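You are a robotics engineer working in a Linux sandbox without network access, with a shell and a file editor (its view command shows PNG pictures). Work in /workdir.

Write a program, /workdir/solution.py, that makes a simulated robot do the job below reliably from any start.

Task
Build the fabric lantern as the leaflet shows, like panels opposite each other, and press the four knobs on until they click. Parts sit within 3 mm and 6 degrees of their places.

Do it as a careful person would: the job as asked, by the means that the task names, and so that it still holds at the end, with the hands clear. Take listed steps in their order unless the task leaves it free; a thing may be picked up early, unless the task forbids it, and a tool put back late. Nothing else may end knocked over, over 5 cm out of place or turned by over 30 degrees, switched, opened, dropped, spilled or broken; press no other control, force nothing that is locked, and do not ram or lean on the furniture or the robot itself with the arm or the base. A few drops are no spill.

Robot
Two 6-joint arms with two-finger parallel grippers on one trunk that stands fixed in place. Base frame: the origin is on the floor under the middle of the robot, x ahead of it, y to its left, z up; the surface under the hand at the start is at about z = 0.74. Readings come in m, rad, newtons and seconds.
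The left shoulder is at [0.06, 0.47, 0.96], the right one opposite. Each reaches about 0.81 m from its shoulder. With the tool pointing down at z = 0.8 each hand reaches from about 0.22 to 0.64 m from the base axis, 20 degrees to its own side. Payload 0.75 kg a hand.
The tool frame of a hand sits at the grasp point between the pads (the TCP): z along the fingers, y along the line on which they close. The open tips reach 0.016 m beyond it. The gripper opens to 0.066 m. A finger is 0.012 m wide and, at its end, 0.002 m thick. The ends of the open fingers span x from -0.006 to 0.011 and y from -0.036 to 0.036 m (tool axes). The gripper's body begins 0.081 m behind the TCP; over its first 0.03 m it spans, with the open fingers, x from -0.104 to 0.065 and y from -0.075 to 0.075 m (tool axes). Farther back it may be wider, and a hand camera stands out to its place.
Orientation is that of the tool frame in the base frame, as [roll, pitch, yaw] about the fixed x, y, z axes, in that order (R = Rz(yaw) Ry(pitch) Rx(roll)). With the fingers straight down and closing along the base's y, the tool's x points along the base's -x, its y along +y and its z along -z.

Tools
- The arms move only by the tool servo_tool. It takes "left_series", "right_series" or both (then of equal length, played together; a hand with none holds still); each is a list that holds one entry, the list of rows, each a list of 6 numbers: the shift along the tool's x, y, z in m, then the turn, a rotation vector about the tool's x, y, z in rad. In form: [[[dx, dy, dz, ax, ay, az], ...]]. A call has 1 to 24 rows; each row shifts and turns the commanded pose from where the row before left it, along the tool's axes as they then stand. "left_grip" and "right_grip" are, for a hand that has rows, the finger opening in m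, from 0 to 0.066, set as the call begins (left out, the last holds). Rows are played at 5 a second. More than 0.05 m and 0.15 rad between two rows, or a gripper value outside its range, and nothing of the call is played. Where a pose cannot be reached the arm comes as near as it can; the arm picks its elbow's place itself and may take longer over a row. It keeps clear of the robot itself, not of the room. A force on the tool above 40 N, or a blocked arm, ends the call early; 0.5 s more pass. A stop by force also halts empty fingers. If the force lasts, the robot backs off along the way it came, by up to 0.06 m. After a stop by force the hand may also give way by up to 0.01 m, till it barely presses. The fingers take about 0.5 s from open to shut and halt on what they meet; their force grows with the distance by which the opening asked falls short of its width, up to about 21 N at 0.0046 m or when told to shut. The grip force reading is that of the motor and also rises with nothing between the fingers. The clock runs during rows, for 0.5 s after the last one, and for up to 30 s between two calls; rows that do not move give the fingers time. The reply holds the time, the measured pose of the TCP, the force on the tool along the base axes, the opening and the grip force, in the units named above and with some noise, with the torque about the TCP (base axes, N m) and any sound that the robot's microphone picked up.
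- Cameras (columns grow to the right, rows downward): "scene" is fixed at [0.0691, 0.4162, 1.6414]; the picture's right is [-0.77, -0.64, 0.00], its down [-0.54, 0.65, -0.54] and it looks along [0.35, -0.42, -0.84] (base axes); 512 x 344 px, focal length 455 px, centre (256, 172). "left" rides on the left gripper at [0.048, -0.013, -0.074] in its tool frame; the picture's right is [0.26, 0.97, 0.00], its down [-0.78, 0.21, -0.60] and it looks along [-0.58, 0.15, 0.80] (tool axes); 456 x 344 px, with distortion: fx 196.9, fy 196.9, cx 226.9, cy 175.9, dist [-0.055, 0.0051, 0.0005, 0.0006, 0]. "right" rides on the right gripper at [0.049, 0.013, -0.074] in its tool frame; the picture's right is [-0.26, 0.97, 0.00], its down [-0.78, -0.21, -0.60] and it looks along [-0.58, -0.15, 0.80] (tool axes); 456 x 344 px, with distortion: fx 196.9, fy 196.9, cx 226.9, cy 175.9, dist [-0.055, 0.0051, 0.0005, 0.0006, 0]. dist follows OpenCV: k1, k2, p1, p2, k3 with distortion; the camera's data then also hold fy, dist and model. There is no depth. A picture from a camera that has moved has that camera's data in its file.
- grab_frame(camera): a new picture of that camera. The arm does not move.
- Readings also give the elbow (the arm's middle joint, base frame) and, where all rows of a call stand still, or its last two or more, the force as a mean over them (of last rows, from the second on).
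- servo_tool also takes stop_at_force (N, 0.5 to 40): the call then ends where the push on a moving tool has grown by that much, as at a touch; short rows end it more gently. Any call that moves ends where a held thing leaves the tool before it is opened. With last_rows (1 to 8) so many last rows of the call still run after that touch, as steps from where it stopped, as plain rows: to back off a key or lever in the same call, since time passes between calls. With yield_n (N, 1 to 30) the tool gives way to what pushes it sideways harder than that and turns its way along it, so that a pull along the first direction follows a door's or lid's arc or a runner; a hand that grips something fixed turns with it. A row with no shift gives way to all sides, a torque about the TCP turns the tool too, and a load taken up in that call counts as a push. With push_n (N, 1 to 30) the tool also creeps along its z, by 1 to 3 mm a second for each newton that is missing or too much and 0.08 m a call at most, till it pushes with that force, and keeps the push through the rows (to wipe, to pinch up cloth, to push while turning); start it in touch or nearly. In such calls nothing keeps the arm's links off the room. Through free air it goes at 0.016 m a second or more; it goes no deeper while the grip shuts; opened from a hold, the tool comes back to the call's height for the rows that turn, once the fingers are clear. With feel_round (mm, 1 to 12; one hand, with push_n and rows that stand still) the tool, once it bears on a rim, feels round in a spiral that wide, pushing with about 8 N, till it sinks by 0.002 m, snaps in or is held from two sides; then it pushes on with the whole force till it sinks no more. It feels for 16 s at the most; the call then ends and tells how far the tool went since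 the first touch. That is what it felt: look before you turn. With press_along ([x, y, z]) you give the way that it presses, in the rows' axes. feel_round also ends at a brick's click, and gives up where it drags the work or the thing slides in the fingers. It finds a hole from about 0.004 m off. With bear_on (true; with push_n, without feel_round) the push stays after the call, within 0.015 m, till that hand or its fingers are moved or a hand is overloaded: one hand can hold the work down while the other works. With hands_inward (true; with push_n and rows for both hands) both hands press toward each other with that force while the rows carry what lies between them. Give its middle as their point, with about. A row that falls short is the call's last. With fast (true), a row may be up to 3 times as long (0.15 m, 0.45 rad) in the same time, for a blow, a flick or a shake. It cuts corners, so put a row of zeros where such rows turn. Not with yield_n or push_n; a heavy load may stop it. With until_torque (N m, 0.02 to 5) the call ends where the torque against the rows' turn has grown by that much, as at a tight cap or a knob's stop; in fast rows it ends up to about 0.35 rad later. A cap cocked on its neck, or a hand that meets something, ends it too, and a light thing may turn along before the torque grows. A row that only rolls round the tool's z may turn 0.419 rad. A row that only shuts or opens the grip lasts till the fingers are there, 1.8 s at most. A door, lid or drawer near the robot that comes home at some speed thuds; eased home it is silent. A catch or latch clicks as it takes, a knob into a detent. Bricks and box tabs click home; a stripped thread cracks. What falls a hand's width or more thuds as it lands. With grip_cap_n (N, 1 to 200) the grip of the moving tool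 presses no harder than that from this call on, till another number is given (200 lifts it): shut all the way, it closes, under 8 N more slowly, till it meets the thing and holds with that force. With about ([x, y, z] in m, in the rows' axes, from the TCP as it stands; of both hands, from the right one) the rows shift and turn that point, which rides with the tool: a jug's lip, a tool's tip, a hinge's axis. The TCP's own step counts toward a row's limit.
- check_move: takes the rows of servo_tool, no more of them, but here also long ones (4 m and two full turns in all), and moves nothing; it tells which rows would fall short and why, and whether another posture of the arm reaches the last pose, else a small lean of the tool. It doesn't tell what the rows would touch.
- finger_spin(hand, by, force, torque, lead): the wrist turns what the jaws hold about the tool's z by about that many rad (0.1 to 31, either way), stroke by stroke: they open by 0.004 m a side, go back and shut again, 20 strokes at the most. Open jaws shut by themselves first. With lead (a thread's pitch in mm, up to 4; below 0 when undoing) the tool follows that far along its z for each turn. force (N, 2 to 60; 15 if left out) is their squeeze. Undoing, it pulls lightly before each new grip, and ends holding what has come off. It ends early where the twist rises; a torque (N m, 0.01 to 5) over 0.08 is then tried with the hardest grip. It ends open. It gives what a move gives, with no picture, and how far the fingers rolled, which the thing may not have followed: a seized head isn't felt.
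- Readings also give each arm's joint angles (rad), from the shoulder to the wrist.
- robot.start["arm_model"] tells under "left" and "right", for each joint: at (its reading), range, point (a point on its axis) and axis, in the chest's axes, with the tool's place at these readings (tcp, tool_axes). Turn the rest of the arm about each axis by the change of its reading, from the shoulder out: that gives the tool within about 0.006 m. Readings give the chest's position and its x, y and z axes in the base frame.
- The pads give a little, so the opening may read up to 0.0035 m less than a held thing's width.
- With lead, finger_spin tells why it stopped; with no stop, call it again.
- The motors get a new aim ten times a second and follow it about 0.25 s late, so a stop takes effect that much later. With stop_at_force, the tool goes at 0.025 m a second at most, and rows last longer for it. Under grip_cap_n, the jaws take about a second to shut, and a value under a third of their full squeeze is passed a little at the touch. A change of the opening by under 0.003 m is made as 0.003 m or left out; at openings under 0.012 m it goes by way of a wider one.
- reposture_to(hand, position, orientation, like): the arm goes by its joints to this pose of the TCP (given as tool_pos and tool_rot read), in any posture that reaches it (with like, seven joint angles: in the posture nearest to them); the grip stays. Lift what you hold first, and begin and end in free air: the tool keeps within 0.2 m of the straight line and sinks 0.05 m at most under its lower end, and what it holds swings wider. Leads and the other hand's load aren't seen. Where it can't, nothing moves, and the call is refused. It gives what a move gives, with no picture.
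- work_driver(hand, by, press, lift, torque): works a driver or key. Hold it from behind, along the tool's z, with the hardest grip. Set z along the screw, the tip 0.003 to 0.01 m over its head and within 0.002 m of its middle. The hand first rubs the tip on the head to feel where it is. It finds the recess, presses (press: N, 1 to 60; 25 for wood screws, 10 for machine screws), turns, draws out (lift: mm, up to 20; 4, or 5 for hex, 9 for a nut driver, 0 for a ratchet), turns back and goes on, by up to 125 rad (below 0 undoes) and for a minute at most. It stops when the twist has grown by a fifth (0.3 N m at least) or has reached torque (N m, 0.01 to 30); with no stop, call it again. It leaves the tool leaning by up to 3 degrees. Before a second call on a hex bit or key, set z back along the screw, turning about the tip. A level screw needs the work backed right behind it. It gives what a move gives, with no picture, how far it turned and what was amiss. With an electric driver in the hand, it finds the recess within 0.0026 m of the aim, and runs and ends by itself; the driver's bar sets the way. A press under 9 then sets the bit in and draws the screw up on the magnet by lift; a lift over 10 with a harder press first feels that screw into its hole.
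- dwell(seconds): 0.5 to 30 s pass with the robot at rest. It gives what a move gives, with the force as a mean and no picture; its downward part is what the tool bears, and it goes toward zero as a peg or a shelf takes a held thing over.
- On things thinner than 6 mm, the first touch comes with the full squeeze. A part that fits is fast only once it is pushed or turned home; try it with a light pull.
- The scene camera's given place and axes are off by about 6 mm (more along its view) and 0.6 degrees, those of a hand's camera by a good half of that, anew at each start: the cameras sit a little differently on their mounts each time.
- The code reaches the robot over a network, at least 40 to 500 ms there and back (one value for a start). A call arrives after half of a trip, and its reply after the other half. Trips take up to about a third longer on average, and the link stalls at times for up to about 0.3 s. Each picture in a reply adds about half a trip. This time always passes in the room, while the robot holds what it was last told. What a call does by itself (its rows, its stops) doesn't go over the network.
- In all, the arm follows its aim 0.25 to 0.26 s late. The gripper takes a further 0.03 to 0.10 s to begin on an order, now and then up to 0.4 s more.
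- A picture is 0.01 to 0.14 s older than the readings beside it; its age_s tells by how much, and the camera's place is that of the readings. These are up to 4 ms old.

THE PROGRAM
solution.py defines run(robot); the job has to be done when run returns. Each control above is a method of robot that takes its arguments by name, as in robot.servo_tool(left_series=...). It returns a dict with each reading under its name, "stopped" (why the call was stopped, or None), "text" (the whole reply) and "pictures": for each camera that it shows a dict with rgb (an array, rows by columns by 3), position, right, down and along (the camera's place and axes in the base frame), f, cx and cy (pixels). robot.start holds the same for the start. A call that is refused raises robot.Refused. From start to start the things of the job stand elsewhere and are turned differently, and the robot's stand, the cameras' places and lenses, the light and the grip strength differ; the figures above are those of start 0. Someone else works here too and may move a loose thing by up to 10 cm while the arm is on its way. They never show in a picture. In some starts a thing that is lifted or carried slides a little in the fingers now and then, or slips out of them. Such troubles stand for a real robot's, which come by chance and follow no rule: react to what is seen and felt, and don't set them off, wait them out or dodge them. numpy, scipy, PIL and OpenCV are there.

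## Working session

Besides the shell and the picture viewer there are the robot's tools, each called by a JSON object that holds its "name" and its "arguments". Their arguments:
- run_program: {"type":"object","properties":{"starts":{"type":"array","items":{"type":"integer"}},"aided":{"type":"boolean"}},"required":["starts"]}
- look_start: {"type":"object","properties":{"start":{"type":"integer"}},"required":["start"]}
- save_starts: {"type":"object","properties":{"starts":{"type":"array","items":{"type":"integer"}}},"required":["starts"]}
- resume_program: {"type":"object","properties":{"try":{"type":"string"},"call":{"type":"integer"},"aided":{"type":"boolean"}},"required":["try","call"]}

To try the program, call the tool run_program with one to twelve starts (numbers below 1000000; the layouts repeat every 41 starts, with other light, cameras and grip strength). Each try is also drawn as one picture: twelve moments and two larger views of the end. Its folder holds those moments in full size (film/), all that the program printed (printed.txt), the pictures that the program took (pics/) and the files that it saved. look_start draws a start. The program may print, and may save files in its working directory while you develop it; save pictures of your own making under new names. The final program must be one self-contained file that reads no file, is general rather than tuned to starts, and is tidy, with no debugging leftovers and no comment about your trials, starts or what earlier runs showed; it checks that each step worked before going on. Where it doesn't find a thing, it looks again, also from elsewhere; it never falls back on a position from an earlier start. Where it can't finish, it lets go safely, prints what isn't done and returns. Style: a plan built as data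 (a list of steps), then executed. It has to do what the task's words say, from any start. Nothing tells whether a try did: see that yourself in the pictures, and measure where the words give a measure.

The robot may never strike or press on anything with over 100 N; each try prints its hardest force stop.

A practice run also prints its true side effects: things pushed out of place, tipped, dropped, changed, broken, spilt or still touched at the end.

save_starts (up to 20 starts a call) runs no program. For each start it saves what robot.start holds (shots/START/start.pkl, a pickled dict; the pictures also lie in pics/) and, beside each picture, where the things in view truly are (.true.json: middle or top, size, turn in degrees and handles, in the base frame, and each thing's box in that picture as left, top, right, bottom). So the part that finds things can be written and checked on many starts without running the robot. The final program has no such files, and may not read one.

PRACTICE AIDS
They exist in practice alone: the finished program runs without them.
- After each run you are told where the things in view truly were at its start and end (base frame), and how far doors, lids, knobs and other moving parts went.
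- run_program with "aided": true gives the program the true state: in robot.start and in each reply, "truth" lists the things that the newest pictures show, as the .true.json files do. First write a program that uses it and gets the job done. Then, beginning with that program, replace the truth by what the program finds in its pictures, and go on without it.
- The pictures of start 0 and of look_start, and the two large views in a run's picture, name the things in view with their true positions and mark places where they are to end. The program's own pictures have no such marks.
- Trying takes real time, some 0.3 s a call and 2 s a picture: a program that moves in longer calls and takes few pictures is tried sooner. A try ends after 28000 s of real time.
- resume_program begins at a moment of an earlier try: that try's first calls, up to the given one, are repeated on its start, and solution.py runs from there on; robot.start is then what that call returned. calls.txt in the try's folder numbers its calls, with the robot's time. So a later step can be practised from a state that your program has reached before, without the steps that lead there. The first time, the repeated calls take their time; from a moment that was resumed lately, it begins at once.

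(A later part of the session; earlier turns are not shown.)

```bash
cd /workdir && cat src/a_geometry.py src/b_shapes.py src/j_plan.py
```

```text
"""Builds the fabric lantern with two soft arms and their hand cameras.

Every picture is matched against solid models of the parts. One Kalman filter holds the poses of the
parts together with the errors of the arms and cameras, so looking at the work also calibrates the robot.
The job itself is the list PLAN at the end of this file. Shapes are given in mm, all else in m and rad.
"""
import contextlib
import functools
import itertools
from collections import namedtuple

import cv2
import numpy as np
from numpy.linalg import norm
from scipy.optimize import linear_sum_assignment
from scipy.sparse.csgraph import dijkstra
from scipy.spatial import ConvexHull
from scipy.spatial.distance import cdist
from scipy.spatial.transform import Rotation

MM = 0.001
TABLE, SIDE_WALL = 0.74, 0.655
QUARTER = np.pi / 2
DOWN = np.array([0, 0, -1.0])
RANDOM = np.random.default_rng(0)


class Trouble(Exception):
    """An action did not work out; the step may be tried again."""


# ---------------------------------------------------------------------------------------------- geometry

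def pose(shift=(0, 0, 0), turn=(0, 0, 0)):
    """A 4 x 4 pose from a shift and a rotation vector."""
    T = np.eye(4)
    T[:3, :3] = cv2.Rodrigues(np.array(turn, float))[0]
    T[:3, 3] = shift
    return T


def turn_x(angle):
    return pose(turn=(angle, 0, 0))


def turn_y(angle):
    return pose(turn=(0, angle, 0))


def turn_z(angle):
    return pose(turn=(0, 0, angle))


def up(height):
    return pose((0, 0, height))


def nudge(twist):
    return pose(twist[:3], twist[3:])


def twist_of(T):
    """The inverse of nudge."""
    if np.trace(T) > 3.9999:
        turn = np.array([T[2, 1] - T[1, 2], T[0, 2] - T[2, 0], T[1, 0] - T[0, 1]]) / 2
    else:
        turn = cv2.Rodrigues(T[:3, :3])[0].ravel()
    return np.concatenate([T[:3, 3], turn])


def inv(T):
    U = np.eye(4)
    U[:3, :3] = T[:3, :3].T
    U[:3, 3] = -T[:3, 3] @ T[:3, :3]
    return U


def apply(T, points):
    return np.asarray(points) @ T[:3, :3].T + T[:3, 3]


def adjoint(T):
    """Carries a twist from the frame T into the frame that T is given in."""
    x, y, z = T[:3, 3]
    A = np.zeros((6, 6))
    A[:3, :3] = A[3:, 3:] = T[:3, :3]
    A[:3, 3:] = np.array([[0, -z, y], [z, 0, -x], [-y, x, 0]]) @ T[:3, :3]
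    return A


def unit(v):
    return v / np.maximum(norm(v, axis=-1, keepdims=True), 1e-12)


def between(A, B, share):
    return A @ nudge(share * twist_of(inv(A) @ B))


def heading(T):
    return np.arctan2(T[1, 0] - T[0, 1], T[0, 0] + T[1, 1])


def tilt(T):
    return np.arccos(np.clip(T[2, 2], -1, 1))


def is_lying(T):
    return abs(T[2, 2]) < 0.8


def on_table(x, y, yaw=0.0):
    return pose((x, y, TABLE), (0, 0, yaw))


# -------------------------------------------------------------------------------------------- kinematics

UPPER_ARM, FOREARM, HAND, ELBOW_BEND = 0.30586, 0.3, 0.1998, 0.19598
JOINT_LOW = np.array([-1.2, -1.2, 0.6, -1.9, 0.2, -2.95])
JOINT_HIGH = np.array([1.7, 1.18, 2.6, 1.9, 2.13, 2.95])
TOOL_DOWN = turn_y(np.pi)


def shoulder(side):
    """side is +1 for the left arm and -1 for the right."""
    return np.array([0.06, 0.47 * side, 0.96])


def arm_frames(side, q, stretch=(0, 0)):
    """The poses of the forearm (at the elbow) and of the tool."""
    upper = pose(shoulder(side), (0, 0, -side * q[0])) @ turn_y(q[1] + ELBOW_BEND)
    fore = upper @ pose((0, 0, UPPER_ARM + stretch[0]), (0, q[2] - ELBOW_BEND, 0))
    wrist = fore @ pose((0, 0, FOREARM + stretch[1]), (0, 0, -side * q[3])) @ turn_y(q[4])
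    return fore, wrist @ pose((0, 0, HAND), (0, 0, -side * q[5]))


def forward(side, q):
    return arm_frames(side, q)[1]


def inverse(side, T, stretch=(0, 0)):
    """The joint angles for a tool pose; the elbow is straight where the pose is too far away."""
    upper, fore = UPPER_ARM + stretch[0], FOREARM + stretch[1]
    wrist = T[:3, 3] - HAND * T[:3, 2] - shoulder(side)
    span = np.clip(norm(wrist), 0.05, upper + fore - 1e-6)
    swing = np.arctan2(wrist[1], wrist[0])
    lean = np.arccos(unit(wrist)[2]) - np.arccos((upper**2 + span**2 - fore**2) / (2 * upper * span))
    bend = np.arccos((span**2 - upper**2 - fore**2) / (2 * upper * fore))
    M = turn_y(-lean - bend) @ turn_z(-swing) @ T
    return np.array([-side * swing, lean - ELBOW_BEND, bend + ELBOW_BEND, -side * np.arctan2(M[1, 2], M[0, 2]),
                     tilt(M), -side * np.arctan2(M[2, 1], -M[2, 0])])


def within_limits(q):
    return np.all(q > JOINT_LOW) and np.all(q < JOINT_HIGH)


def derivative(function, x):
    """The twists, in its own frame, by which the pose function(x) moves with each entry of x."""
    back = inv(function(x))
    return np.array([twist_of(back @ function(x + step)) for step in 1e-6 * np.eye(len(x))]).T * 1e6


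def gravity_load(side, q):
    """Roughly the torque of the arm's own weight on each joint."""
    pitch = q[1] + q[2]
    hand = 0.7 * (np.sin(pitch) * np.cos(q[4]) + np.cos(pitch) * np.sin(q[4]) * np.cos(q[3]))
    elbow = 3.3 * np.sin(pitch) + hand
    roll = -0.7 * np.sin(pitch) * np.sin(q[4]) * np.sin(q[3])
    wrist = 0.7 * (np.cos(pitch) * np.sin(q[4]) + np.sin(pitch) * np.cos(q[4]) * np.cos(q[3]))
    return np.array([0, 6.0 * np.sin(q[1] + ELBOW_BEND) + elbow, elbow, roll, wrist, 0])


# ------------------------------------------------------------------------------------------------ shapes

GREEN, BLACK, WALNUT, PALE, RED, BRASS, WHITE, CREAM, LIGHT, CREASE = range(10)
TENON, SOCKET, BASE_TOP, POST_LENGTH, PIN, PLATE, HANDLE = 16, 50, 24, 140, 19, 8, 50


def box(x, y, low, high, at=(0, 0), bevel=0):
    """The corners of a box with half widths x and y."""
    corners = np.array(list(itertools.product((-1, 1), repeat=3)))
    half = np.array([x, y, (high - low) / 2])
    cuts = bevel * (1 - np.eye(3)) if bevel else [0]
    return np.vstack([corners * (half - cut) for cut in cuts]) + [*at, (high + low) / 2]


def lathe(*profile, at=(0, 0), sides=16):
    """The corners of an upright round body with the given (radius, height) profile."""
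    angles = (np.arange(sides) + 0.5) * 2 * np.pi / sides
    grow = 1 / np.sinc(1 / sides) ** 2
    return np.array([[at[0] + grow * r * np.cos(a), at[1] + grow * r * np.sin(a), z]
                     for r, z in profile for a in angles])


class Solid:
    """A convex body with convex holes. A rough one hides things, but its outline is not measured."""

    def __init__(self, material, *corners, holes=(), rough=False):
        self.material, self.rough = material, rough
        self.holes = [Solid(material, hole) for hole in holes]
        self.corners = np.vstack(corners) * MM
        self.middle = (self.corners.min(0) + self.corners.max(0)) / 2
        self.half, self.radius = np.ptp(self.corners, axis=0) / 2, norm(self.corners - self.middle, axis=1).max()
        hull = ConvexHull(self.corners)
        self.planes, face = np.unique(hull.equations.round(7), axis=0, return_inverse=True)
        face = face.ravel()
        self.edges = np.array([[*np.delete(hull.simplices[i], k), face[i], face[j]]
                               for (i, k), j in np.ndenumerate(hull.neighbors) if face[i] < face[j]])

    def heights(self, points):
        """How far points lie outside of each face."""
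        return points @ self.planes[:, :3].T + self.planes[:, 3]

    def crossing(self, eye, rays):
        """The nearness (1 / depth) at which rays enter and leave, and the face they enter by."""
        height = self.heights(eye) + 1e-12
        near = rays @ (self.planes[:, :3].T / -height)
        entering = np.where(height > 0, near, np.inf)
        return entering.min(1), np.where(height < 0, near, 0).max(1).clip(0), entering.argmin(1)

    def hit(self, eye, rays):
        """The nearness of the surface along rays (0 for a miss) and its normal (0 inside a hole)."""
        near, far, face = self.crossing(eye, rays)
        normal = self.planes[face, :3]
        for hole in self.holes:
            enter, leave, _ = hole.crossing(eye, rays)
            inside = (enter * 1.0001 >= near) & (near > leave)
            near[inside], normal[inside] = leave[inside], 0
        return np.where((near > far * 1.0001) & (near < np.inf), near, 0), normal

    def edges_from(self, eye):
        """The ends of the edges that may show from the eye: outline, sharp creases and rims of holes."""
        front = self.heights(eye) > 0
        a, b = self.edges[:, 2:].T
        show = (front[a] != front[b]) | (front[a] & self.sharp())
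        return np.vstack([self.corners[self.edges[show, :2]]] +
                         [hole.corners[hole.edges[hole.sharp(), :2]] for hole in self.holes])

    def sharp(self):
        return (self.planes[self.edges[:, 2], :3] * self.planes[self.edges[:, 3], :3]).sum(1) < 0.3

    def wire(self, step):
        """Points along all edges."""
        return np.vstack([np.linspace(a, b, int(norm(b - a) / step) + 2) for a, b in self.corners[self.edges[:, :2]]])


class Kind:
    """A rigid shape that looks the same in `folds` turns about its z axis (0: in any turn)."""

    def __init__(self, name, folds, *solids, step=6 * MM):
        self.name, self.folds, self.solids = name, folds, solids
        wire = np.vstack([solid.wire(step) for solid in solids])
        self.points = wire[np.unique((wire / step * 2).round(), axis=0, return_index=True)[1]]
        self.middle = (wire.min(0) + wire.max(0)) / 2
        self.radius = norm(wire - self.middle, axis=1).max()


Body = namedtuple("Body", "kind pose")


def gap(one, other, enough):
    """Roughly the free distance between two bodies, up to what is enough."""
    if norm(apply(one.pose, one.kind.middle) - apply(other.pose, other.kind.middle)) > (
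            one.kind.radius + other.kind.radius + max(enough, 0)):
        return enough
    for a, b in ((one, other), (other, one)):
        points = apply(inv(b.pose) @ a.pose, a.kind.points)
        for solid in b.kind.solids:
            near = points[(abs(points - solid.middle) < solid.half + enough).all(1)]
            enough = solid.heights(near).max(1).min(initial=enough)
    return enough


CORNERS = [(-SOCKET, -SOCKET), (SOCKET, -SOCKET), (SOCKET, SOCKET), (-SOCKET, SOCKET)]
BASE = Kind("base", 4, Solid(WALNUT, box(68, 68, 0, BASE_TOP), holes=[
    lathe((23, 18), (23, BASE_TOP), sides=24), *(box(6.4, 6.4, 7, BASE_TOP, at) for at in CORNERS)]))
CUP = Kind("cup", 0, Solid(BRASS, lathe((20, 0), (22, 2), (22, 20), sides=24),
                           holes=[lathe((18.7, 3), (18.7, 20), sides=24)]))
CANDLE = Kind("candle", 0, Solid(WHITE, lathe((16, 0), (17.9, 2), (17.9, 38.5), sides=24)),
              Solid(BRASS, lathe((2, 38.5), (5, 46), (1, 59), sides=6), rough=True))
KNOB = Kind("knob", 0, Solid(RED, lathe((10, 0), (10.8, 2), (10.8, 14), (6, 17), (1, 18)),
                             holes=[lathe((4.5, 0), (4.5, 12), sides=8)]))
POST = Kind("post", 1,
            Solid(PALE, box(9, 9, 0, POST_LENGTH),
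                  holes=[box(2.25, 3, 0, POST_LENGTH, (6.75, 0)), box(3, 2.25, 0, POST_LENGTH, (0, 6.75))]),
            Solid(PALE, box(6, 6, 1.2 - TENON, 0), box(4.8, 4.8, -TENON, 0)),
            Solid(PALE, lathe((4, POST_LENGTH), (4, POST_LENGTH + 15.5), (2.6, POST_LENGTH + PIN), sides=12)))
RED_PANEL, CREAM_PANEL = PANELS = tuple(
    Kind(name, 2, Solid(WALNUT, box(45, 2.5, 0, 139, bevel=0.8), holes=[box(37, 2.5, 8, 131)]),
         Solid(fabric, box(37, 0.5, 8, 131)))
    for name, fabric in (("red panel", RED), ("cream panel", CREAM)))
TOP = Kind("top frame", 2,
           Solid(WALNUT, box(68, 68, 0, PLATE), holes=[
               box(37, 37, 0, PLATE), *(lathe((4.7, 0), (4.7, PLATE), at=at, sides=12) for at in CORNERS)]),
           Solid(PALE, lathe((4.9, -36), (4.9, 36), at=(HANDLE, 0), sides=12)[:, ::-1]),
           *(Solid(PALE, lathe((9, PLATE), (6, 46), at=(50 * end, 0), sides=8),
                   box(6, 5, 45, 56, (42 * end, 0)), rough=True) for end in (-1, 1)))
POST_RACK = Kind("post rack", 2, Solid(PALE, box(105, 30, 0, 24)))
PANEL_RACK = Kind("panel rack", 2, Solid(PALE, box(100, 55, 0, 24)))
STAND_FRONT = 190
STAND = Kind("robot's stand", 1, Solid(BLACK, box(STAND_FRONT, 620, 40, 112), rough=True), step=0.05)
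LANTERN = Kind("lantern", 4, Solid(WALNUT, box(70, 70, 0, 196), rough=True), step=0.02)
WORK_SPACE = Kind("work space", 4, Solid(GREEN, box(120, 120, 0, 220), rough=True), step=0.05)
FOREARM_SHAPE = Kind("forearm", 1, Solid(BLACK, box(38, 38, -30, 330), rough=True), step=0.025)
GRIPPER_BODY = Kind("gripper", 1, Solid(BLACK, box(33, 76, -112, -74), rough=True),
                    Solid(BLACK, box(18, 30, -120, -62, (52, 0)), rough=True),
                    Solid(BLACK, box(38, 28, -150, -81, (-68, 0)), rough=True),
                    Solid(BLACK, box(38, 42, -220, -100), rough=True), step=0.012)
FINGER_HULL = [(-3.5, 0, 17), (8.5, 0, 17), (-3.5, 3, 17), (8.5, 3.5, 17), (-21.5, 4, -35), (-21.5, 22, -35),
               (16, 18, -18), (28, 4, -42), (28, 30, -42), (-30, 4, -70), (-30, 32, -70), (28, 32, -70), (28, 8, -70)]
FINGER_EDGES = [(-2.2, 0, 16.4), (-20.47, 5.05, -35), (7.7, 0, 16.4), (7.6, 2.53, 16.4), (14.72, 16.99, -18)]
GRIP_POINT = pose((2.7 * MM, 0, 14 * MM))


def finger_shapes(corners, opening, rough):
    finger = np.array(corners) + [0, opening / MM / 2, 0]
    return Kind("fingers", 1, *(Solid(BLACK, finger * [1, sign, 1], rough=rough) for sign in (1, -1)))


@functools.lru_cache(maxsize=None)
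def finger_hull(opening_mm):
    return finger_shapes(FINGER_HULL, max(opening_mm, 0) * MM, True)



# -------------------------------------------------------------------------------------------------- plan

Step = namedtuple("Step", "text action arguments", defaults=[()])
POST_TOP = BASE_TOP + POST_LENGTH
POST_SEATS = [Seat(POST, (-SOCKET, -SOCKET, BASE_TOP), turns) for turns in (1, 2, 0, 3)]
KNOB_SEATS = [Seat(KNOB, (-SOCKET, -SOCKET, POST_TOP + PLATE + KNOB_TRAVEL), turns) for turns in (2, 1, 3, 0)]
PLAN = [
    Step("find all parts", Builder.survey),
    Step("lay the base between the arms", Builder.bring_base),
    Step("set the cup into the base", Builder.fit, [Seat(CUP, (0, 0, 18))]),
    Step("set the candle into the cup", Builder.fit, [Seat(CANDLE, (0, 0, 21))]),
    Step("clear the space around the base", Builder.clear_work_space),
    *(Step(f"stand post {number} in its socket", Builder.fit, [seat]) for number, seat in enumerate(POST_SEATS, 1)),
    *(Step(f"slide {kind.name} {number} into the grooves", Builder.fit, [Seat(kind, (0, -SOCKET, BASE_TOP), side)])
      for kind, sides in ((RED_PANEL, (1, 3)), (CREAM_PANEL, (0, 2))) for number, side in enumerate(sides, 1)),
    Step("lay the top frame on the pins", Builder.fit, [Seat(TOP, (0, 0, POST_TOP), 1)]),
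    *(Step(text.format(number), action, [seat]) for number, seat in enumerate(KNOB_SEATS, 1)
      for text, action in (("set knob {} on its pin", Builder.fit), ("press knob {} until it clicks", Builder.press))),
    Step("check the finished lantern", Builder.inspect),
    Step("take the hands away", Builder.withdraw),
]
ATTEMPTS = 6


def carry_out(builder, step):
    """Tries a step until it works; returns the last trouble if it never does."""
    for attempt in range(ATTEMPTS):
        builder.whim = min(attempt, 3)
        try:
            builder.recover()
            step.action(builder, *step.arguments)
            return None
        except Trouble as trouble:
            last = trouble
            print(f"{step.text}: {trouble}")
    return last


def run(robot):
    builder = Builder(robot)
    for number, step in enumerate(PLAN):
        if carry_out(builder, step):
            carry_out(builder, PLAN[-1])
            print("Not done: " + "; ".join(left.text for left in PLAN[number:-1]))
            return
    print("The lantern is built.")
```

```bash
cd /workdir && cat src/h_planning.py src/i_builder.py | cut -c1-200 | head -c 29500
```

```text
# ---------------------------------------------------------------------------------------------- planning

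STANDOFF, LIFT = 0.042, 0.03
STEEP_LEANS = [sign * lean for sign in (-1, 1) for lean in (48, 54, 60, 68, 138, 144, 150)]
Handling = namedtuple("Handling", "width opening entry hover grasps")
Carry = namedtuple("Carry", "cost thing arm grasp goal")
View = namedtuple("View", "value arm q")


class Goal(namedtuple("Goal", "cost local host", defaults=[None])):
    """A place for a thing: in a host's frame, or in the robot's where there is none."""

    @property
    def pose(self):
        return self.host.pose @ self.local if self.host else self.local


def grasps(height, yaws, leans, rolls=(0,), out=0):
    """Hand poses in a thing's frame, each with a cost for its slant. Angles are in degrees here."""
    return [(min(abs(lean) / 25, 3) ** 2 + (roll / 25) ** 2,
             turn_z(np.radians(yaw)) @ pose((0, out * MM, height * MM)) @ turn_x(np.radians(roll))
             @ turn_y(-np.radians(lean)) @ TOOL_DOWN @ inv(GRIP_POINT))
            for yaw, lean, roll in itertools.product(range(0, 360, 360 // yaws), leans, rolls)]


# In mm: the width between the fingers, their opening around it, and the heights above its seat
# at which the part begins to enter and at which it is clear of everything.
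HANDLING = {
    BASE: Handling(45, 60, 0, 0, [grasp for out in (-45.5, 45.5)
                                  for grasp in grasps(22, 4, range(-24, 25, 8), range(-18, 19, 9), out)]),
    CUP: Handling(44, 62, 6, 20, grasps(14, 18, range(-30, 41, 10)) + grasps(10, 2, STEEP_LEANS)),
    CANDLE: Handling(36, 56, 17, 31, grasps(30, 18, range(-30, 51, 10)) + grasps(22, 2, STEEP_LEANS)),
    POST: Handling(18, 34, 16, 30, [(cost + extra, T) for height, extra in ((130, 1.5), (105, 0))
                                    for cost, T in grasps(height, 4, range(-45, 81, 5))]),
    RED_PANEL: Handling(5, 24, 140, 173, grasps(130, 2, range(-35, 36, 5))),
    TOP: Handling(10, 34, 19, 33, grasps(44, 2, range(-24, 25, 6), range(-30, 31, 6))),
    KNOB: Handling(21.6, 40, 6.5, 20.5, grasps(9.5, 18, range(-32, 41, 8)) + grasps(8, 2, STEEP_LEANS)),
}
HANDLING[CREAM_PANEL] = HANDLING[RED_PANEL]
PRESSING = Handling(0, 0, 0, 0, grasps(20.4, 18, range(-18, 19, 6), range(-12, 13, 12)))


def turnings(kind, T):
    """The poses in which a thing looks the same as at T."""
    count = kind.folds or 18
    return [T @ turn_z(2 * np.pi * k / count) for k in range(count)]


def lift_of(thing):
    """How far a thing has to rise straight up to leave what it stands in."""
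    if thing.parent is None:
        return 0
    return HANDLING[thing.kind].hover * MM if thing.parent.kind is BASE else LIFT


def stations(T, rise):
    """The hand's poses around a grasp at T: backed off along the fingers, and raised with the thing."""
    return [T, up(rise) @ T, T @ up(-STANDOFF), T @ up(-STANDOFF / 2), up(rise / 2) @ T]


def strain(q):
    """A cost for postures in which the arm is hard to steer."""
    if not within_limits(q):
        return np.inf
    return 2 * (max(0.95 - q[2], 0) / 0.35) ** 2 + (q[3] / 0.7) ** 2 + (max(0.6 - q[4], 0) / 0.3) ** 2 + (q[5] / 2.5) ** 2


def by_pose(function):
    """Remembers the results of function(arm, T, rise)."""
    known = {}

    def remembered(arm, T, rise):
        key = arm, rise, (T.round(5) + 0.0).tobytes()
        if key not in known:
            known[key] = function(arm, T, rise)
        return known[key]
    return remembered


def plan_carry(world, thing, goals, hover, slid=False, whim=0.0, handling=None, start=None, beside=()):
    """The cheapest way for one arm to bring the thing from where it is, or from start, to one of the goals; or None.

    With whim, chance has a say and less room will do, so that a second attempt differs from the first.
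    """
    handling, room = handling or HANDLING[thing.kind], Room(world, [*world.bodies(thing), *beside])
    lift, spin = lift_of(thing), turn_z(whim * RANDOM.random() * (thing.kind.folds == 0 and not is_lying(thing.pose)))

    @by_pose
    def awkward(arm, T, rise):
        cost = strain(arm.solve(T))
        return cost if cost == np.inf else max(cost, *(strain(arm.solve(S)) for S in stations(T, rise)[1:3]))

    @by_pose
    def crowded(arm, T, rise):
        spare = np.full(3, MARGIN)
        for S in stations(T, rise):
            spare = np.minimum(spare, arm.spare(room, arm.solve(S), MARGIN, handling.opening * MM))
            if np.any(spare < -whim * MM * np.array([1.5, 3, 3])):
                return np.inf
        return 3 * ((1 - spare / MARGIN) ** 2).sum()

    start, options = thing.pose if start is None else start, []
    for arm, (cost, grasp) in itertools.product(world.arms, handling.grasps):
        grasp = spin @ grasp
        cost += awkward(arm, start @ grasp, lift) + whim * RANDOM.random()
        if cost < np.inf:
            options += [Carry(cost + goal.cost + awkward(arm, goal.pose @ grasp, hover), thing, arm, grasp, goal)
                        for goal in goals]
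    best = Carry(np.inf, *[None] * 4)
    for option in sorted(options, key=lambda carry: carry.cost):
        cost, arm, grasp, goal = option.cost, option.arm, option.grasp, option.goal.pose
        if cost >= best.cost:
            break
        for share in (0, 1, 0.5, 0.25, 0.75) if slid else (0, 1):
            if cost < best.cost:
                cost += crowded(arm, (between(start, goal, share) if share < 1 else goal) @ grasp, hover if share else lift)
        if cost < best.cost:
            best = option._replace(cost=cost)
    return best if best.arm else None


def next_spot(guess, misses):
    """The likeliest place of a hole near the guess, given the places at which it was missed; in mm."""
    spots = guess + list(itertools.product(np.linspace(-4, 4, 33), repeat=2))
    odds = np.exp(-((spots - guess) ** 2).sum(1) / 4)
    for miss in misses:
        odds *= 1 - 0.7 * np.exp(-((spots - miss) ** 2).sum(1) / 1.5)
    return spots[odds.argmax()]


def plan_view(world, arms, points, worth, distances, bodies=None):
    """The arm and posture that show most of the points; worth(eye) rates each point from a camera's place.

    The bodies stand for the other arm where that is going to move.
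    """
    others = {arm: world.bodies(arm.other.hand) + (bodies or arm.other.bodies()) for arm in arms}
    rooms = {arm: Room(world, others[arm], arm.room().floor) for arm in arms}

    def better(best, arm, q):
        if strain(q) > 9:
            return best
        fingers = arm.bodies(q)[0]
        camera = fingers.pose @ arm.camera.local
        values = worth(camera[:3, 3]) / (1 + 0.15 * np.sqrt(abs(q - arm.q) @ LEVERS))
        if values.sum() <= best.value or fingers.pose[0, 3] > 0.57 or camera[0, 3] < 0.15:
            return best
        pixels, shows = in_view(arm.picture, camera, [fingers, *others[arm]], points)
        value = values @ (shows * (0.6 + 0.4 * arm.picture.shows(pixels, 40)))
        return View(value, arm, q) if value > best.value and min(arm.spare(rooms[arm], q, 0.03)) > 0.025 else best

    best, wanted = View(0, None, None), worth(None) + 0.1
    for arm in arms:
        best = better(best, arm, arm.q) if bodies else best
        for target in RANDOM.choice(points, 600 if bodies else 150, p=wanted / wanted.sum()):
            best = better(best, arm, view_of(arm, target, RANDOM.uniform(*distances)))
    for _ in range(150 if bodies else 40):
        if best.arm:
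            best = better(best, best.arm, best.q + RANDOM.normal(0, 0.025, 6) / LEVERS)
    return best.arm, best.q


def view_of(arm, target, distance):
    """A random posture in which the arm's camera faces the target."""
    outward = target - shoulder(arm.side)
    yaw = np.arctan2(outward[1], outward[0])
    turn = turn_z(yaw + RANDOM.normal(0, 0.6)) @ turn_y(RANDOM.uniform(-1.7, 0.1)) @ TOOL_DOWN
    sight = unit(np.array([RANDOM.normal(0, 0.2), RANDOM.normal(-0.15, 0.2), 1]))
    return arm.solve(pose(target) @ turn @ turn_z(RANDOM.normal(0, 0.7)) @ pose(-apply(arm.camera.local, distance * sight)))


# ------------------------------------------------------------------------------------------------ skills

SITES = [(0.07, -0.07), (0.065, -0.05), (0.09, -0.07), (0.065, -0.03), (0.11, -0.06)]
KNOB_TRAVEL = 4.5
LOOSE_KINDS = (CUP, CANDLE, KNOB, TOP)


class Seat:
    """The place of a part on the base: in mm from the base's middle, after so many quarter turns."""

    def __init__(self, kind, place, turns=0):
        self.kind, self.local = kind, turn_z(turns * QUARTER) @ pose(np.array(place) * MM)

    def nearest(self, thing):
        """Of the ways in which a thing may sit here, the nearest to how it is turned."""
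        return min(turnings(self.kind, self.local), key=lambda T: norm(T - thing.local))


class Builder:
    def __init__(self, robot):
        self.world = World()
        self.arms = [Arm(robot, self.world, name) for name in ("left", "right")]
        self.keep_clear, self.whim = [], 0.0
        for arm in self.arms:
            arm.see(robot.start["pictures"][arm.name])
        for arm in self.arms:
            arm.take_command()

    @property
    def base(self):
        return self.find(BASE)[0]

    # Looking

    def view(self, points, worth, distances):
        free = [arm for arm in self.arms if not arm.held]
        arm, q = plan_view(self.world, free, points, worth, distances)
        if arm:
            arm.travel(q)
            arm.look()

    def scan(self):
        """Takes the picture that shows most of the table that is not seen lately or covered by something unknown."""
        if self.world.unseen.mean() < 0.04:
            self.world.unseen += 0.3
        unseen = self.world.unseen + 0.5 * RANDOM.random() * self.world.covered
        self.view(CELLS, lambda eye: unseen if eye is None else unseen * sharpness(eye, CELLS), (0.25, 0.42))

    def examine(self, *things):
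        """Takes a close picture of the things; of posts and panels, of the sides that are still in doubt."""
        faces = []
        for thing in things:
            if thing.kind in (POST, *PANELS):
                sides = [k for k in range(4) if thing.identified or thing.clues[k % 2] <= thing.clues[k % 2 + 2]]
                faces += [thing.pose @ turn_z(side * QUARTER) @ pose((0.01, 0, height))
                          for side in (sides if thing.kind is POST else (1, 3)) for height in (0.04, 0.08, 0.12)]
            else:
                faces += [pose(point + [0, 0, MM]) @ turn_y(-QUARTER)
                          for point in apply(thing.pose, RANDOM.choice(thing.kind.points, 8))]
        points, normals = np.array(faces)[:, :3, 3], np.array(faces)[:, :3, 0]
        nearest = 0.13 if any(thing.posture_unknown and thing.kind is not POST for thing in things) else 0.2

        def worth(eye):
            if eye is None:
                return np.ones(len(points))
            return np.clip(nearest * ((eye - points) * normals).sum(1) / norm(eye - points, axis=1) ** 2, 0, 1) ** 2
        self.view(points, worth, (0.12, 0.3))

    def find(self, kind, count=1):
        """The things of a kind that are not built in, looked for until there are so many."""
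        for attempt in range(18):
            things = [thing for thing in self.world.all(kind) if not thing.seat]
            doubtful = [thing for thing in things if thing.doubtful]
            if len(things) - len(doubtful) >= count and (not doubtful or attempt > 8):
                return [thing for thing in things if thing not in doubtful]
            if doubtful and len(things) >= count:
                self.examine(*doubtful)
            else:
                self.scan()
        raise Trouble(f"no {kind.name} was found")

    def survey(self):
        for _ in range(12):
            if self.world.unseen.mean() > 0.14:
                self.scan()
        for kind, count in {**KIT, POST: 4, RED_PANEL: 2, CREAM_PANEL: 2}.items():
            self.find(kind, count)

    # Handling

    def approach(self, carry, handling):
        """Brings the open fingers around the thing, looking at it on the way."""
        _, thing, arm, grasp, goal = carry
        planned = thing.pose
        arm.other.make_way_for([body for T in stations(planned @ grasp, LIFT) for body in arm.bodies(arm.solve(T))])
        arm.grip((handling.opening or 30) * MM)
        arm.travel(arm.solve(planned @ grasp @ up(-STANDOFF)))
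        thing.loosen(*thing.play(0.5, 0.005))
        arm.look()
        if thing not in self.world.things or thing.misses >= 1 or norm((thing.pose - planned)[:3, 3]) > 0.012:
            raise Trouble(f"the {thing.kind.name} is not where it was")
        if norm((inv(thing.pose @ grasp) @ arm.hand.pose)[:2, 3]) > 3 * MM:
            arm.aim(thing.pose @ grasp @ up(-STANDOFF))
            arm.look()
        if not handling.opening:
            arm.grip(0)
        arm.settle(thing.pose @ grasp, GRIP_POINT, (thing.pose @ grasp)[:3, 2], 1.3 * MM)

    def seize(self, carry):
        _, thing, arm, _, _ = carry
        handling = HANDLING[thing.kind]
        self.approach(carry, handling)
        arm.grip(0)
        if abs(arm.opening / MM + 1 - handling.width) > 2.5:
            self.let_go(arm, handling)
            thing.loosen(*thing.play(5, 0.05))
            thing.misses = 1
            raise Trouble(f"the fingers missed the {thing.kind.name}")
        self.take_hold(carry)

    @staticmethod
    def take_hold(carry):
        """From now on the thing rides on the hand, centred between the fingers and flat against them."""
        _, thing, arm, grasp, _ = carry
        off = twist_of(inv(grasp @ GRIP_POINT) @ inv(thing.pose) @ arm.hand.pose @ GRIP_POINT) * [1, 0, 1, 0.5, 1, 0.5]
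        thing.attach(arm.hand, [0.8 * MM, 0.4 * MM, 0.8 * MM, 0.015, 0.02, 0.02],
                     GRIP_POINT @ inv(grasp @ GRIP_POINT @ nudge(off)), arm.hand.pose @ GRIP_POINT)
        arm.held, arm.held_opening, thing.seat = thing, arm.opening, None

    def pick(self, carry):
        """Takes a thing up: straight out of a hole, from under the robot's stand, or else along the fingers."""
        thing, lift = carry.thing, lift_of(carry.thing)
        self.seize(carry)
        start, under = thing.pose, (STAND_FRONT + 12) * MM - apply(thing.pose, thing.kind.points)[:, 0].min()
        if lift:
            shifts = [(0, 0, lift)]
        elif thing.kind is TOP and under > 0:
            shifts = [(0, 0, 0.024), (under, 0, 0.024)]
        else:
            shifts = [LIFT * -DOWN if thing.kind is TOP else -STANDOFF * carry.arm.hand.pose[:3, 2]]
        for shift in shifts:
            self.steer(thing, pose(shift) @ start, touching=True)

    @staticmethod
    def let_go(arm, handling):
        arm.held = None
        arm.grip(handling.opening * MM)
        arm.aim(arm.hand.pose @ up(-STANDOFF))

    @staticmethod
    def steer(thing, T, touching=False):
        thing.holder.aim(T @ inv(thing.local), thing.local, touching)

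    def leave_on_table(self, thing, goal):
        arm, place = thing.holder, pose((thing.pose - goal)[:3, 3] * [1, 1, 0]) @ goal
        if thing.fallen:
            thing.bearing, thing.posture_votes = heading(place), []
            place = on_table(*thing.middle[:2], thing.bearing) @ POSTURES[thing.kind][0]
        thing.attach(None, spread(0.1, 0.1, 0.001, 0), place)
        thing.loosen(*thing.play(3, 0.04))
        self.let_go(arm, HANDLING[thing.kind])
        arm.look()

    def look_at_load(self, arm, slide, watcher=None):
        """Looks at a held thing, which may have slid in the fingers by about so many mm."""
        arm.held.loosen(*arm.held.play(slide, 0.012 * slide))
        for viewer in filter(None, (watcher, arm)):
            viewer.look()
        for viewer in (watcher, arm) if watcher else ():
            self.world.track(viewer, viewer.picture, arm.held)

    def berths(self, thing):
        """The free holes or slots in which a post or a panel can stand."""
        rack = POST_RACK if thing.kind is POST else PANEL_RACK
        places = [(host, T) for host in self.world.all(rack) for _, T in RIDERS[rack]]
        places += [(self.base, seat.local) for seat in POST_SEATS if thing.kind is POST]
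        taken = [other.pose for other in self.world.all(POST, *PANELS) if other is not thing]
        return [Goal(0, T @ turn_z(k * QUARTER), host) for host, T in places for k in range(0, 4, thing.kind.folds)
                if all(norm((host.pose @ T - other)[:2, 3]) > 0.02 for other in taken)]

    def free_spots(self, thing):
        """Places on the bare table from which the thing is easy to take: the best few and some others.

        A fallen thing may be let go aslant, to tip upright or at least onto its side.
        """
        room = Room(self.world, self.world.bodies(thing) + self.keep_clear, -np.inf)
        tall = Room(self.world, [t.body for t in self.world.all(POST, *PANELS) if t is not thing], -np.inf)
        bare = cv2.erode(np.uint8(self.world.is_table).reshape(GRID.shape[:2]), np.ones((3, 1)), borderValue=0)
        spots = []
        for cell in GRID[bare > 0]:
            body = Body(thing.kind, on_table(*cell[:2], heading(thing.pose)))
            spare = room.clearance(body, 0.05)
            left, right = (norm((cell - shoulder(side))[:2]) for side in (1, -1))
            if spare > 0.02 and min(left, right) < 0.58 and cell[0] > 0.24:
                spots.append(Goal(40 * (0.05 - spare) + 30 * (0.1 - tall.clearance(body, 0.1)) + 4 * norm(cell - thing.middle)
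                                  + 10 * max(min(left, right) - 0.5, 0) + 2 * (right > 0.58), body.pose))
        spots.sort(key=lambda spot: spot.cost)
        slants = (-0.35, 0.35, -1.88, 1.88) if thing.fallen else ()
        ways = [Goal(0, np.eye(4)), *(Goal(3 + 10 * abs(slant), resting(thing.kind, turn_y(slant))) for slant in slants)]
        return [Goal(cost + way.cost, T @ way.pose) for cost, spot, _ in spots[:6] + spots[6::len(spots) // 12 + 1]
                for T in turnings(thing.kind, spot) for way in ways]

    def resting_places(self, thing):
        return self.free_spots(thing) if thing.kind in LOOSE_KINDS else self.berths(thing)

    def set_aside(self, thing, seat=None):
        """Moves a thing out of the way or, given its seat, to where it can be grasped for that seat."""
        goals = self.resting_places(thing)
        while carry := plan_carry(self.world, thing, goals, LIFT, whim=self.whim):
            if seat is None or tilt(thing.pose) > 1 or self.plan_fit(thing, seat, carry.goal.pose):
                self.pick(carry)
                return self.set_down(thing, carry.goal)
            goals = [goal for goal in goals if not any(np.allclose(goal.pose, T) for T in turnings(thing.kind, carry.goal.pose))]
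        raise Trouble(f"there is no way to move the {thing.kind.name}")

    def set_down(self, thing, goal):
        if goal.host:
            return self.place(thing, goal.host, goal.local)
        self.carry_over(thing.holder, goal.pose, LIFT)
        self.look_at_load(thing.holder, 2)
        if not self.world.shows_bare(thing.holder, Body(thing.kind, goal.pose)):
            raise Trouble(f"something lies where the {thing.kind.name} was to go")
        self.steer(thing, up(5 * MM) @ goal.pose)
        self.steer(thing, up(-2 * MM) @ goal.pose, touching=True)
        self.leave_on_table(thing, goal.pose)

    def put_back(self, thing):
        """Returns a held thing to a rack or to the table."""
        if thing.kind is BASE:
            return self.leave_on_table(thing, on_table(0, 0, heading(thing.pose)))
        others = Room(self.world, self.world.bodies(thing))
        rise = next(h for h in itertools.count(0.01, 0.01) if others.clearance(Body(thing.kind, up(h) @ thing.pose), 1) > 0.015)
        self.steer(thing, up(rise) @ thing.pose, touching=True)
        goals = [goal._replace(cost=goal.cost + self.hardship(thing, goal.pose)) for goal in self.resting_places(thing)]
        if not any(goal.cost < np.inf for goal in goals):
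            raise Trouble(f"there is no place for the {thing.kind.name}")
        self.set_down(thing, min(goals, key=lambda goal: goal.cost + self.whim * RANDOM.random()))

    def abandon(self, thing):
        """Lowers a held thing until it rests on something, and lets go."""
        others = Room(self.world, self.world.bodies(thing))
        fall = next(h for h in itertools.count(0, 2 * MM) if others.clearance(Body(thing.kind, up(-h) @ thing.pose), 1) < MM)
        self.steer(thing, up(-fall) @ thing.pose, touching=True)
        self.leave_on_table(thing, thing.pose)

    def hardship(self, thing, goal):
        """The strain of bringing a held thing to the goal as it lies in the hand."""
        q = thing.holder.solve(goal @ inv(thing.local))
        if strain(q) == np.inf:
            return np.inf
        spare = thing.holder.spare(Room(self.world, self.world.bodies(thing)), q, 0, HANDLING[thing.kind].opening * MM)
        return strain(q) if min(spare) > -(3 + 2 * self.whim) * MM else np.inf

    def carry_over(self, arm, goal, hover):
        T = goal @ inv(arm.held.local)
        arm.other.make_way_for([body for S in stations(T, hover) for body in arm.bodies(arm.solve(S))])
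        arm.travel(arm.solve(up(hover) @ T))

    # The steps

    def bring_base(self):
        """Slides the base to where both arms reach all of it, with its x axis pointing away from the left arm."""
        for _ in range(12):
            self.survey()
            places = np.add(SITES, (max(self.world.table_edge, 0.22), 0))
            sites = [on_table(x, y, np.arctan2(y - shoulder(1)[1], x - shoulder(1)[0])) for x, y in places]
            base = self.base
            for site, turns in itertools.product(sites, range(4)):
                off = twist_of(inv(site) @ base.pose @ turn_z(turns * QUARTER))
                if norm(off[:2]) < 0.014 + 0.004 * self.whim and abs(off[5]) < 0.12:
                    base.rename_sides(turn_z(turns * QUARTER))
                    self.keep_clear = [Body(WORK_SPACE, base.pose)]
                    return
            racks = [rack.body for rack in self.world.all(*RIDERS)]
            goals = [Goal(3 * rank + abs(heading(inv(base.pose) @ T)), T) for rank, site in enumerate(sites)
                     for T in turnings(BASE, site) if abs(heading(inv(base.pose) @ T)) < 1.6]
            goals += [Goal(cost + 15, pose(RANDOM.normal(0, 0.03, 3) * [1, 1, 0]) @ between(base.pose, T, RANDOM.uniform(0.3, 0.8)))
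                      for cost, T, _ in 6 * goals[:2]]
            goals = [goal for goal in goals if not any(self.blocks(rack, base, goal.pose) for rack in racks)]
            carry = plan_carry(self.world, base, goals, 0, slid=True, whim=self.whim)
            if carry is None:
                raise Trouble("there is no way to slide the base")
            goal = carry.goal.pose
            lane = [between(base.pose, goal, share) for share in np.linspace(0, 1, 6)]
            self.keep_clear = [Body(WORK_SPACE, sites[0]), *(Body(BASE, T) for T in lane)]
            if in_way := [thing for thing in self.world.all(*LOOSE_KINDS) if self.blocks(thing.body, base, goal)]:
                self.set_aside(max(in_way, key=lambda thing: thing.middle[2] + self.whim * RANDOM.random()))
                continue
            if near := [thing for thing in self.world.all(*LOOSE_KINDS) if self.blocks(thing.body, base, goal, 0.11)]:
                self.examine(*near)
            if any(thing.misses >= 1 for thing in near):
                continue
            carry.arm.other.make_way_for([body for T in lane for body in carry.arm.bodies(carry.arm.solve(T @ carry.grasp))])
            self.seize(carry)
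            if not any(self.blocks(thing.body, base, goal, 5 * MM) for thing in self.world.all(*LOOSE_KINDS)):
                self.steer(base, up(-2.5 * MM) @ goal, touching=True)
                self.steer(base, pose((*(goal - base.pose)[:2, 3].clip(-0.012, 0.012), -MM)) @ goal, touching=True)
            self.put_back(base)
        raise Trouble("the base did not come to its place")

    @staticmethod
    def blocks(body, base, goal, margin=0.014):
        gaps = [gap(body, Body(BASE, between(base.pose, goal, share)), margin + 0.006) for share in np.linspace(0, 1, 14)]
        return min(gaps) < min(margin, gaps[0] - 2 * MM)

    def clear_work_space(self):
        """Moves away what would be in the way, or hard to grasp once the lantern stands."""
        def trouble_with(thing, *beside):
            carry = plan_carry(self.world, thing, [Goal(0, thing.pose)], 0, beside=beside)
            return carry.cost if carry else np.inf

        for thing in self.find(KNOB, 4) + self.find(TOP):
            distance = gap(thing.body, self.base.body, 0.2)
            if distance < (0.055 if thing.kind is KNOB else 0.015) or distance < 0.15 and (
                    trouble_with(thing, Body(LANTERN, self.base.pose)) > np.clip(trouble_with(thing) + 2, 7, 20)):
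                self.set_aside(thing)

    def part_in(self, seat):
        return next((thing for thing in self.world.things if thing.seat is seat), None)

    def plan_fit(self, thing, seat, start=None):
        goals = [Goal(0, T, self.base) for T in turnings(seat.kind, seat.local)]
        return plan_carry(self.world, thing, goals, HANDLING[seat.kind].hover * MM, whim=self.whim, start=start)

    def choose(self, seat):
        """The part for a seat and its carry. A post is chosen so that the others fit the remaining corners."""
        things, seats = self.find(seat.kind), [seat]
        things = [thing for thing in things if thing.parent is self.base] or things
        if seat.kind is POST:
            seats += [other for other in POST_SEATS if other is not seat and not self.part_in(other)][:len(things) - 1]
        carries = [[self.plan_fit(thing, each) for thing in things] for each in seats]
        chosen = linear_sum_assignment([[carry.cost if carry else 1000 for carry in row] for row in carries])[1][0]
        return things[chosen], carries[0][chosen]

    def bring(self, seat):
        """Brings a part to its seat, by way of a second grasp if need be."""
        for _ in range(4):
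            thing, carry = self.choose(seat)
            if carry:
                self.pick(carry)
                self.place(thing, self.base, carry.goal.local)
                return thing
            self.set_aside(thing, seat)
        raise Trouble(f"there is no way to bring the {seat.kind.name} to its seat")

    def fit(self, seat):
        """Fills the seat, unless an attempt that was broken off has done so."""
        there = [thing for thing in self.find(seat.kind) if thing.parent is self.base
                 and norm((thing.local - seat.local)[:3, 3]) < 0.01 and self.sits(thing, seat.nearest(thing), self.world.looks)]
        thing = there[0] if there else self.bring(seat)
        play = spread(0.3, 0.15 + (seat.kind is KNOB), 0.003, 0.025 * (seat.kind is POST) + 0.004)
        thing.attach(self.base, play, seat.nearest(thing))
        thing.seat = seat

    def press(self, seat):
        """Presses a knob home with the shut fingertips, ever harder until it clicks."""
        knob, base = self.part_in(seat), self.base
        carry = plan_carry(self.world, knob, [Goal(0, knob.pose)], LIFT, whim=self.whim, handling=PRESSING)
        if carry is None:
            raise Trouble("there is no way to press the knob")
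        arm, clicks = carry.arm, carry.arm.clicks
        self.approach(carry._replace(grasp=up(4 * MM) @ carry.grasp), PRESSING)
        on_knob = knob.pose @ carry.grasp
        arm.aim(up(-MM) @ on_knob, touching=True)
        for force in range(10, 27, 4):
            arm.push(up((arm.hand.pose - on_knob)[2, 3]) @ on_knob, force)
            if arm.clicks > clicks:
                break
        arm.aim(up(LIFT) @ on_knob, touching=True)
        arm.grip(HANDLING[KNOB].opening * MM)
        knob.attach(base, spread(0.4, 3, 0.003, 0), up(-KNOB_TRAVEL * MM) @ seat.local)
        if arm.clicks == clicks:
            self.examine(knob)
            if knob.seen < self.world.looks or (seat.local - knob.local)[2, 3] < 0.7 * KNOB_TRAVEL * MM:
                raise Trouble("the knob did not click")

    def place(self, thing, host, local):
        """Sets the held thing into the host at the pose local, lets go and checks that it stays there."""
        arm, handling = thing.holder, HANDLING[thing.kind]
        if host.kind is PANEL_RACK:
            handling = handling._replace(entry=18, hover=32)
        self.carry_over(arm, host.pose @ local, handling.hover * MM)
        watcher = self.insert(thing, host, local, handling)
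        thing.attach(host, spread(1, 1.5, 0.015, 0.02 * (thing.kind.folds > 0)), local)
        self.let_go(arm, handling)
        host.loosen(*host.play(0.5, 0.005))
        looks = self.world.looks
        for viewer in filter(None, (watcher, arm)):
            viewer.look()
        if not self.sits(thing, local, looks):
            raise Trouble(f"the {thing.kind.name} does not sit in its place")

    def sits(self, thing, local, since):
        """Whether the pictures after the given one show the thing at the pose local on its host."""
        for _ in range(3):
            off = twist_of(inv(local) @ thing.local)
            if thing.seen > since and norm(off[:3]) < 2.5 * MM and norm(off[3:5]) < 0.08 and abs(off[5]) < 0.3:
                return True
            self.examine(thing)
        return False

    def post_watcher(se
```

```bash
cd /workdir && cat src/h_planning.py src/i_builder.py | cut -c1-200 | tail -c +29501
```

```text
lf, arm, goal, handling, elsewhere):
        """Brings the other hand's camera to where it sees the held thing enter from the side."""
        thing, entry = arm.held, up((handling.entry + 3) * MM) @ goal
        foot = thing.kind.points[thing.kind.points[:, 2] < thing.kind.points[:, 2].min() + 0.012]
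        points = apply(entry, RANDOM.choice(foot, 40))
        bodies = [body for T in stations(goal @ inv(thing.local), handling.hover * MM)[:3] for body in arm.bodies(arm.solve(T))]

        def worth(eye):
            if eye is None:
                return np.ones(len(points))
            novelty = min(0.3 + 10 * norm(eye - arm.other.camera.pose[:3, 3]), 1) if elsewhere else 1
            return novelty * np.minimum(norm(unit(eye - points)[:, :2], axis=1), 0.9) / norm(eye - points, axis=1).clip(0.14)
        watcher, q = plan_view(self.world, [arm.other], points, worth, (0.15, 0.42), [*bodies, Body(thing.kind, entry)])
        if watcher and q is not watcher.q:
            watcher.travel(q)
        return watcher

    def insert(self, thing, host, local, handling):
        """Lowers the held thing into the host, in light tries until it enters. Returns the arm that watched.

        A touch from below pushes the hand outward, so the aim is a little toward the shoulder.
        """
        arm, misses = thing.holder, []

        def hand_at(height, spot=(0, 0)):
            return host.pose @ local @ pose(np.append(spot, height) * MM) @ inv(thing.local)

        def off():
            return (inv(host.pose @ local) @ thing.pose)[:3, 3] / MM

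        def look(slide):
            host.loosen(*host.play(0.2 + 0.2 * slide, 0.002))
            self.look_at_load(arm, slide, watcher)

        def hovers(height):
            arm.settle(hand_at(height, spot), thing.local, DOWN, 0.7 * MM)
            look(0.1)
            return norm(off()[:2] - spot) < 1

        def goes_home():
            if not arm.probe((off()[2] - handling.entry) * MM) or thing.kind in PANELS and arm.load_has_turned():
                return False
            if thing.kind is not KNOB:
                arm.aim(hand_at(-1.5, spot), thing.local, touching=True)
                for force in (4, 8):
                    if off()[2] > 0.5:
                        arm.push(hand_at(off()[2], spot), force)
            return off()[2] < 5

        for attempt in range(18):
            if attempt % 6 == 0:
                watcher = self.post_watcher(arm, host.pose @ local, handling, attempt > 0)
                look(2)
            if self.hardship(thing, host.pose @ local) == np.inf:
                raise Trouble(f"the {thing.kind.name} has slid too far in the fingers")
            inward = unit(apply(inv(host.pose @ local), shoulder(arm.side))[:2])
            spot = next_spot(0.6 * inward, misses)
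            if all(map(hovers, sorted({handling.hover - 11, handling.entry + 3}, reverse=True))):
                spot = off()[:2]
                misses.append(spot)
                if goes_home():
                    return watcher
                arm.aim(hand_at(handling.hover - 4), thing.local, touching=True)
                look(1.5)
        thing.fallen = thing.kind in (KNOB, CUP)
        raise Trouble(f"the {thing.kind.name} did not enter")

    def inspect(self):
        """Makes sure that the top frame and the knobs, which rest on all the rest, still show in their seats."""
        since = self.world.looks
        for _ in range(5):
            unseen = [thing for thing in self.world.all(TOP, KNOB) if thing.seen <= since]
            if not unseen:
                return
            self.examine(*unseen)
        raise Trouble("not all parts show in their seats")

    def recover(self):
        """Frees the hands after a step has failed."""
        for arm in self.arms:
            for remedy in (self.put_back, self.put_back, self.put_back, self.abandon):
                if arm.held:
                    with contextlib.suppress(Trouble):
                        remedy(arm.held)
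            if arm.held:
                raise Trouble(f"the {arm.held.kind.name} cannot be put down")

    def withdraw(self):
        for arm in self.arms:
            arm.park()
```

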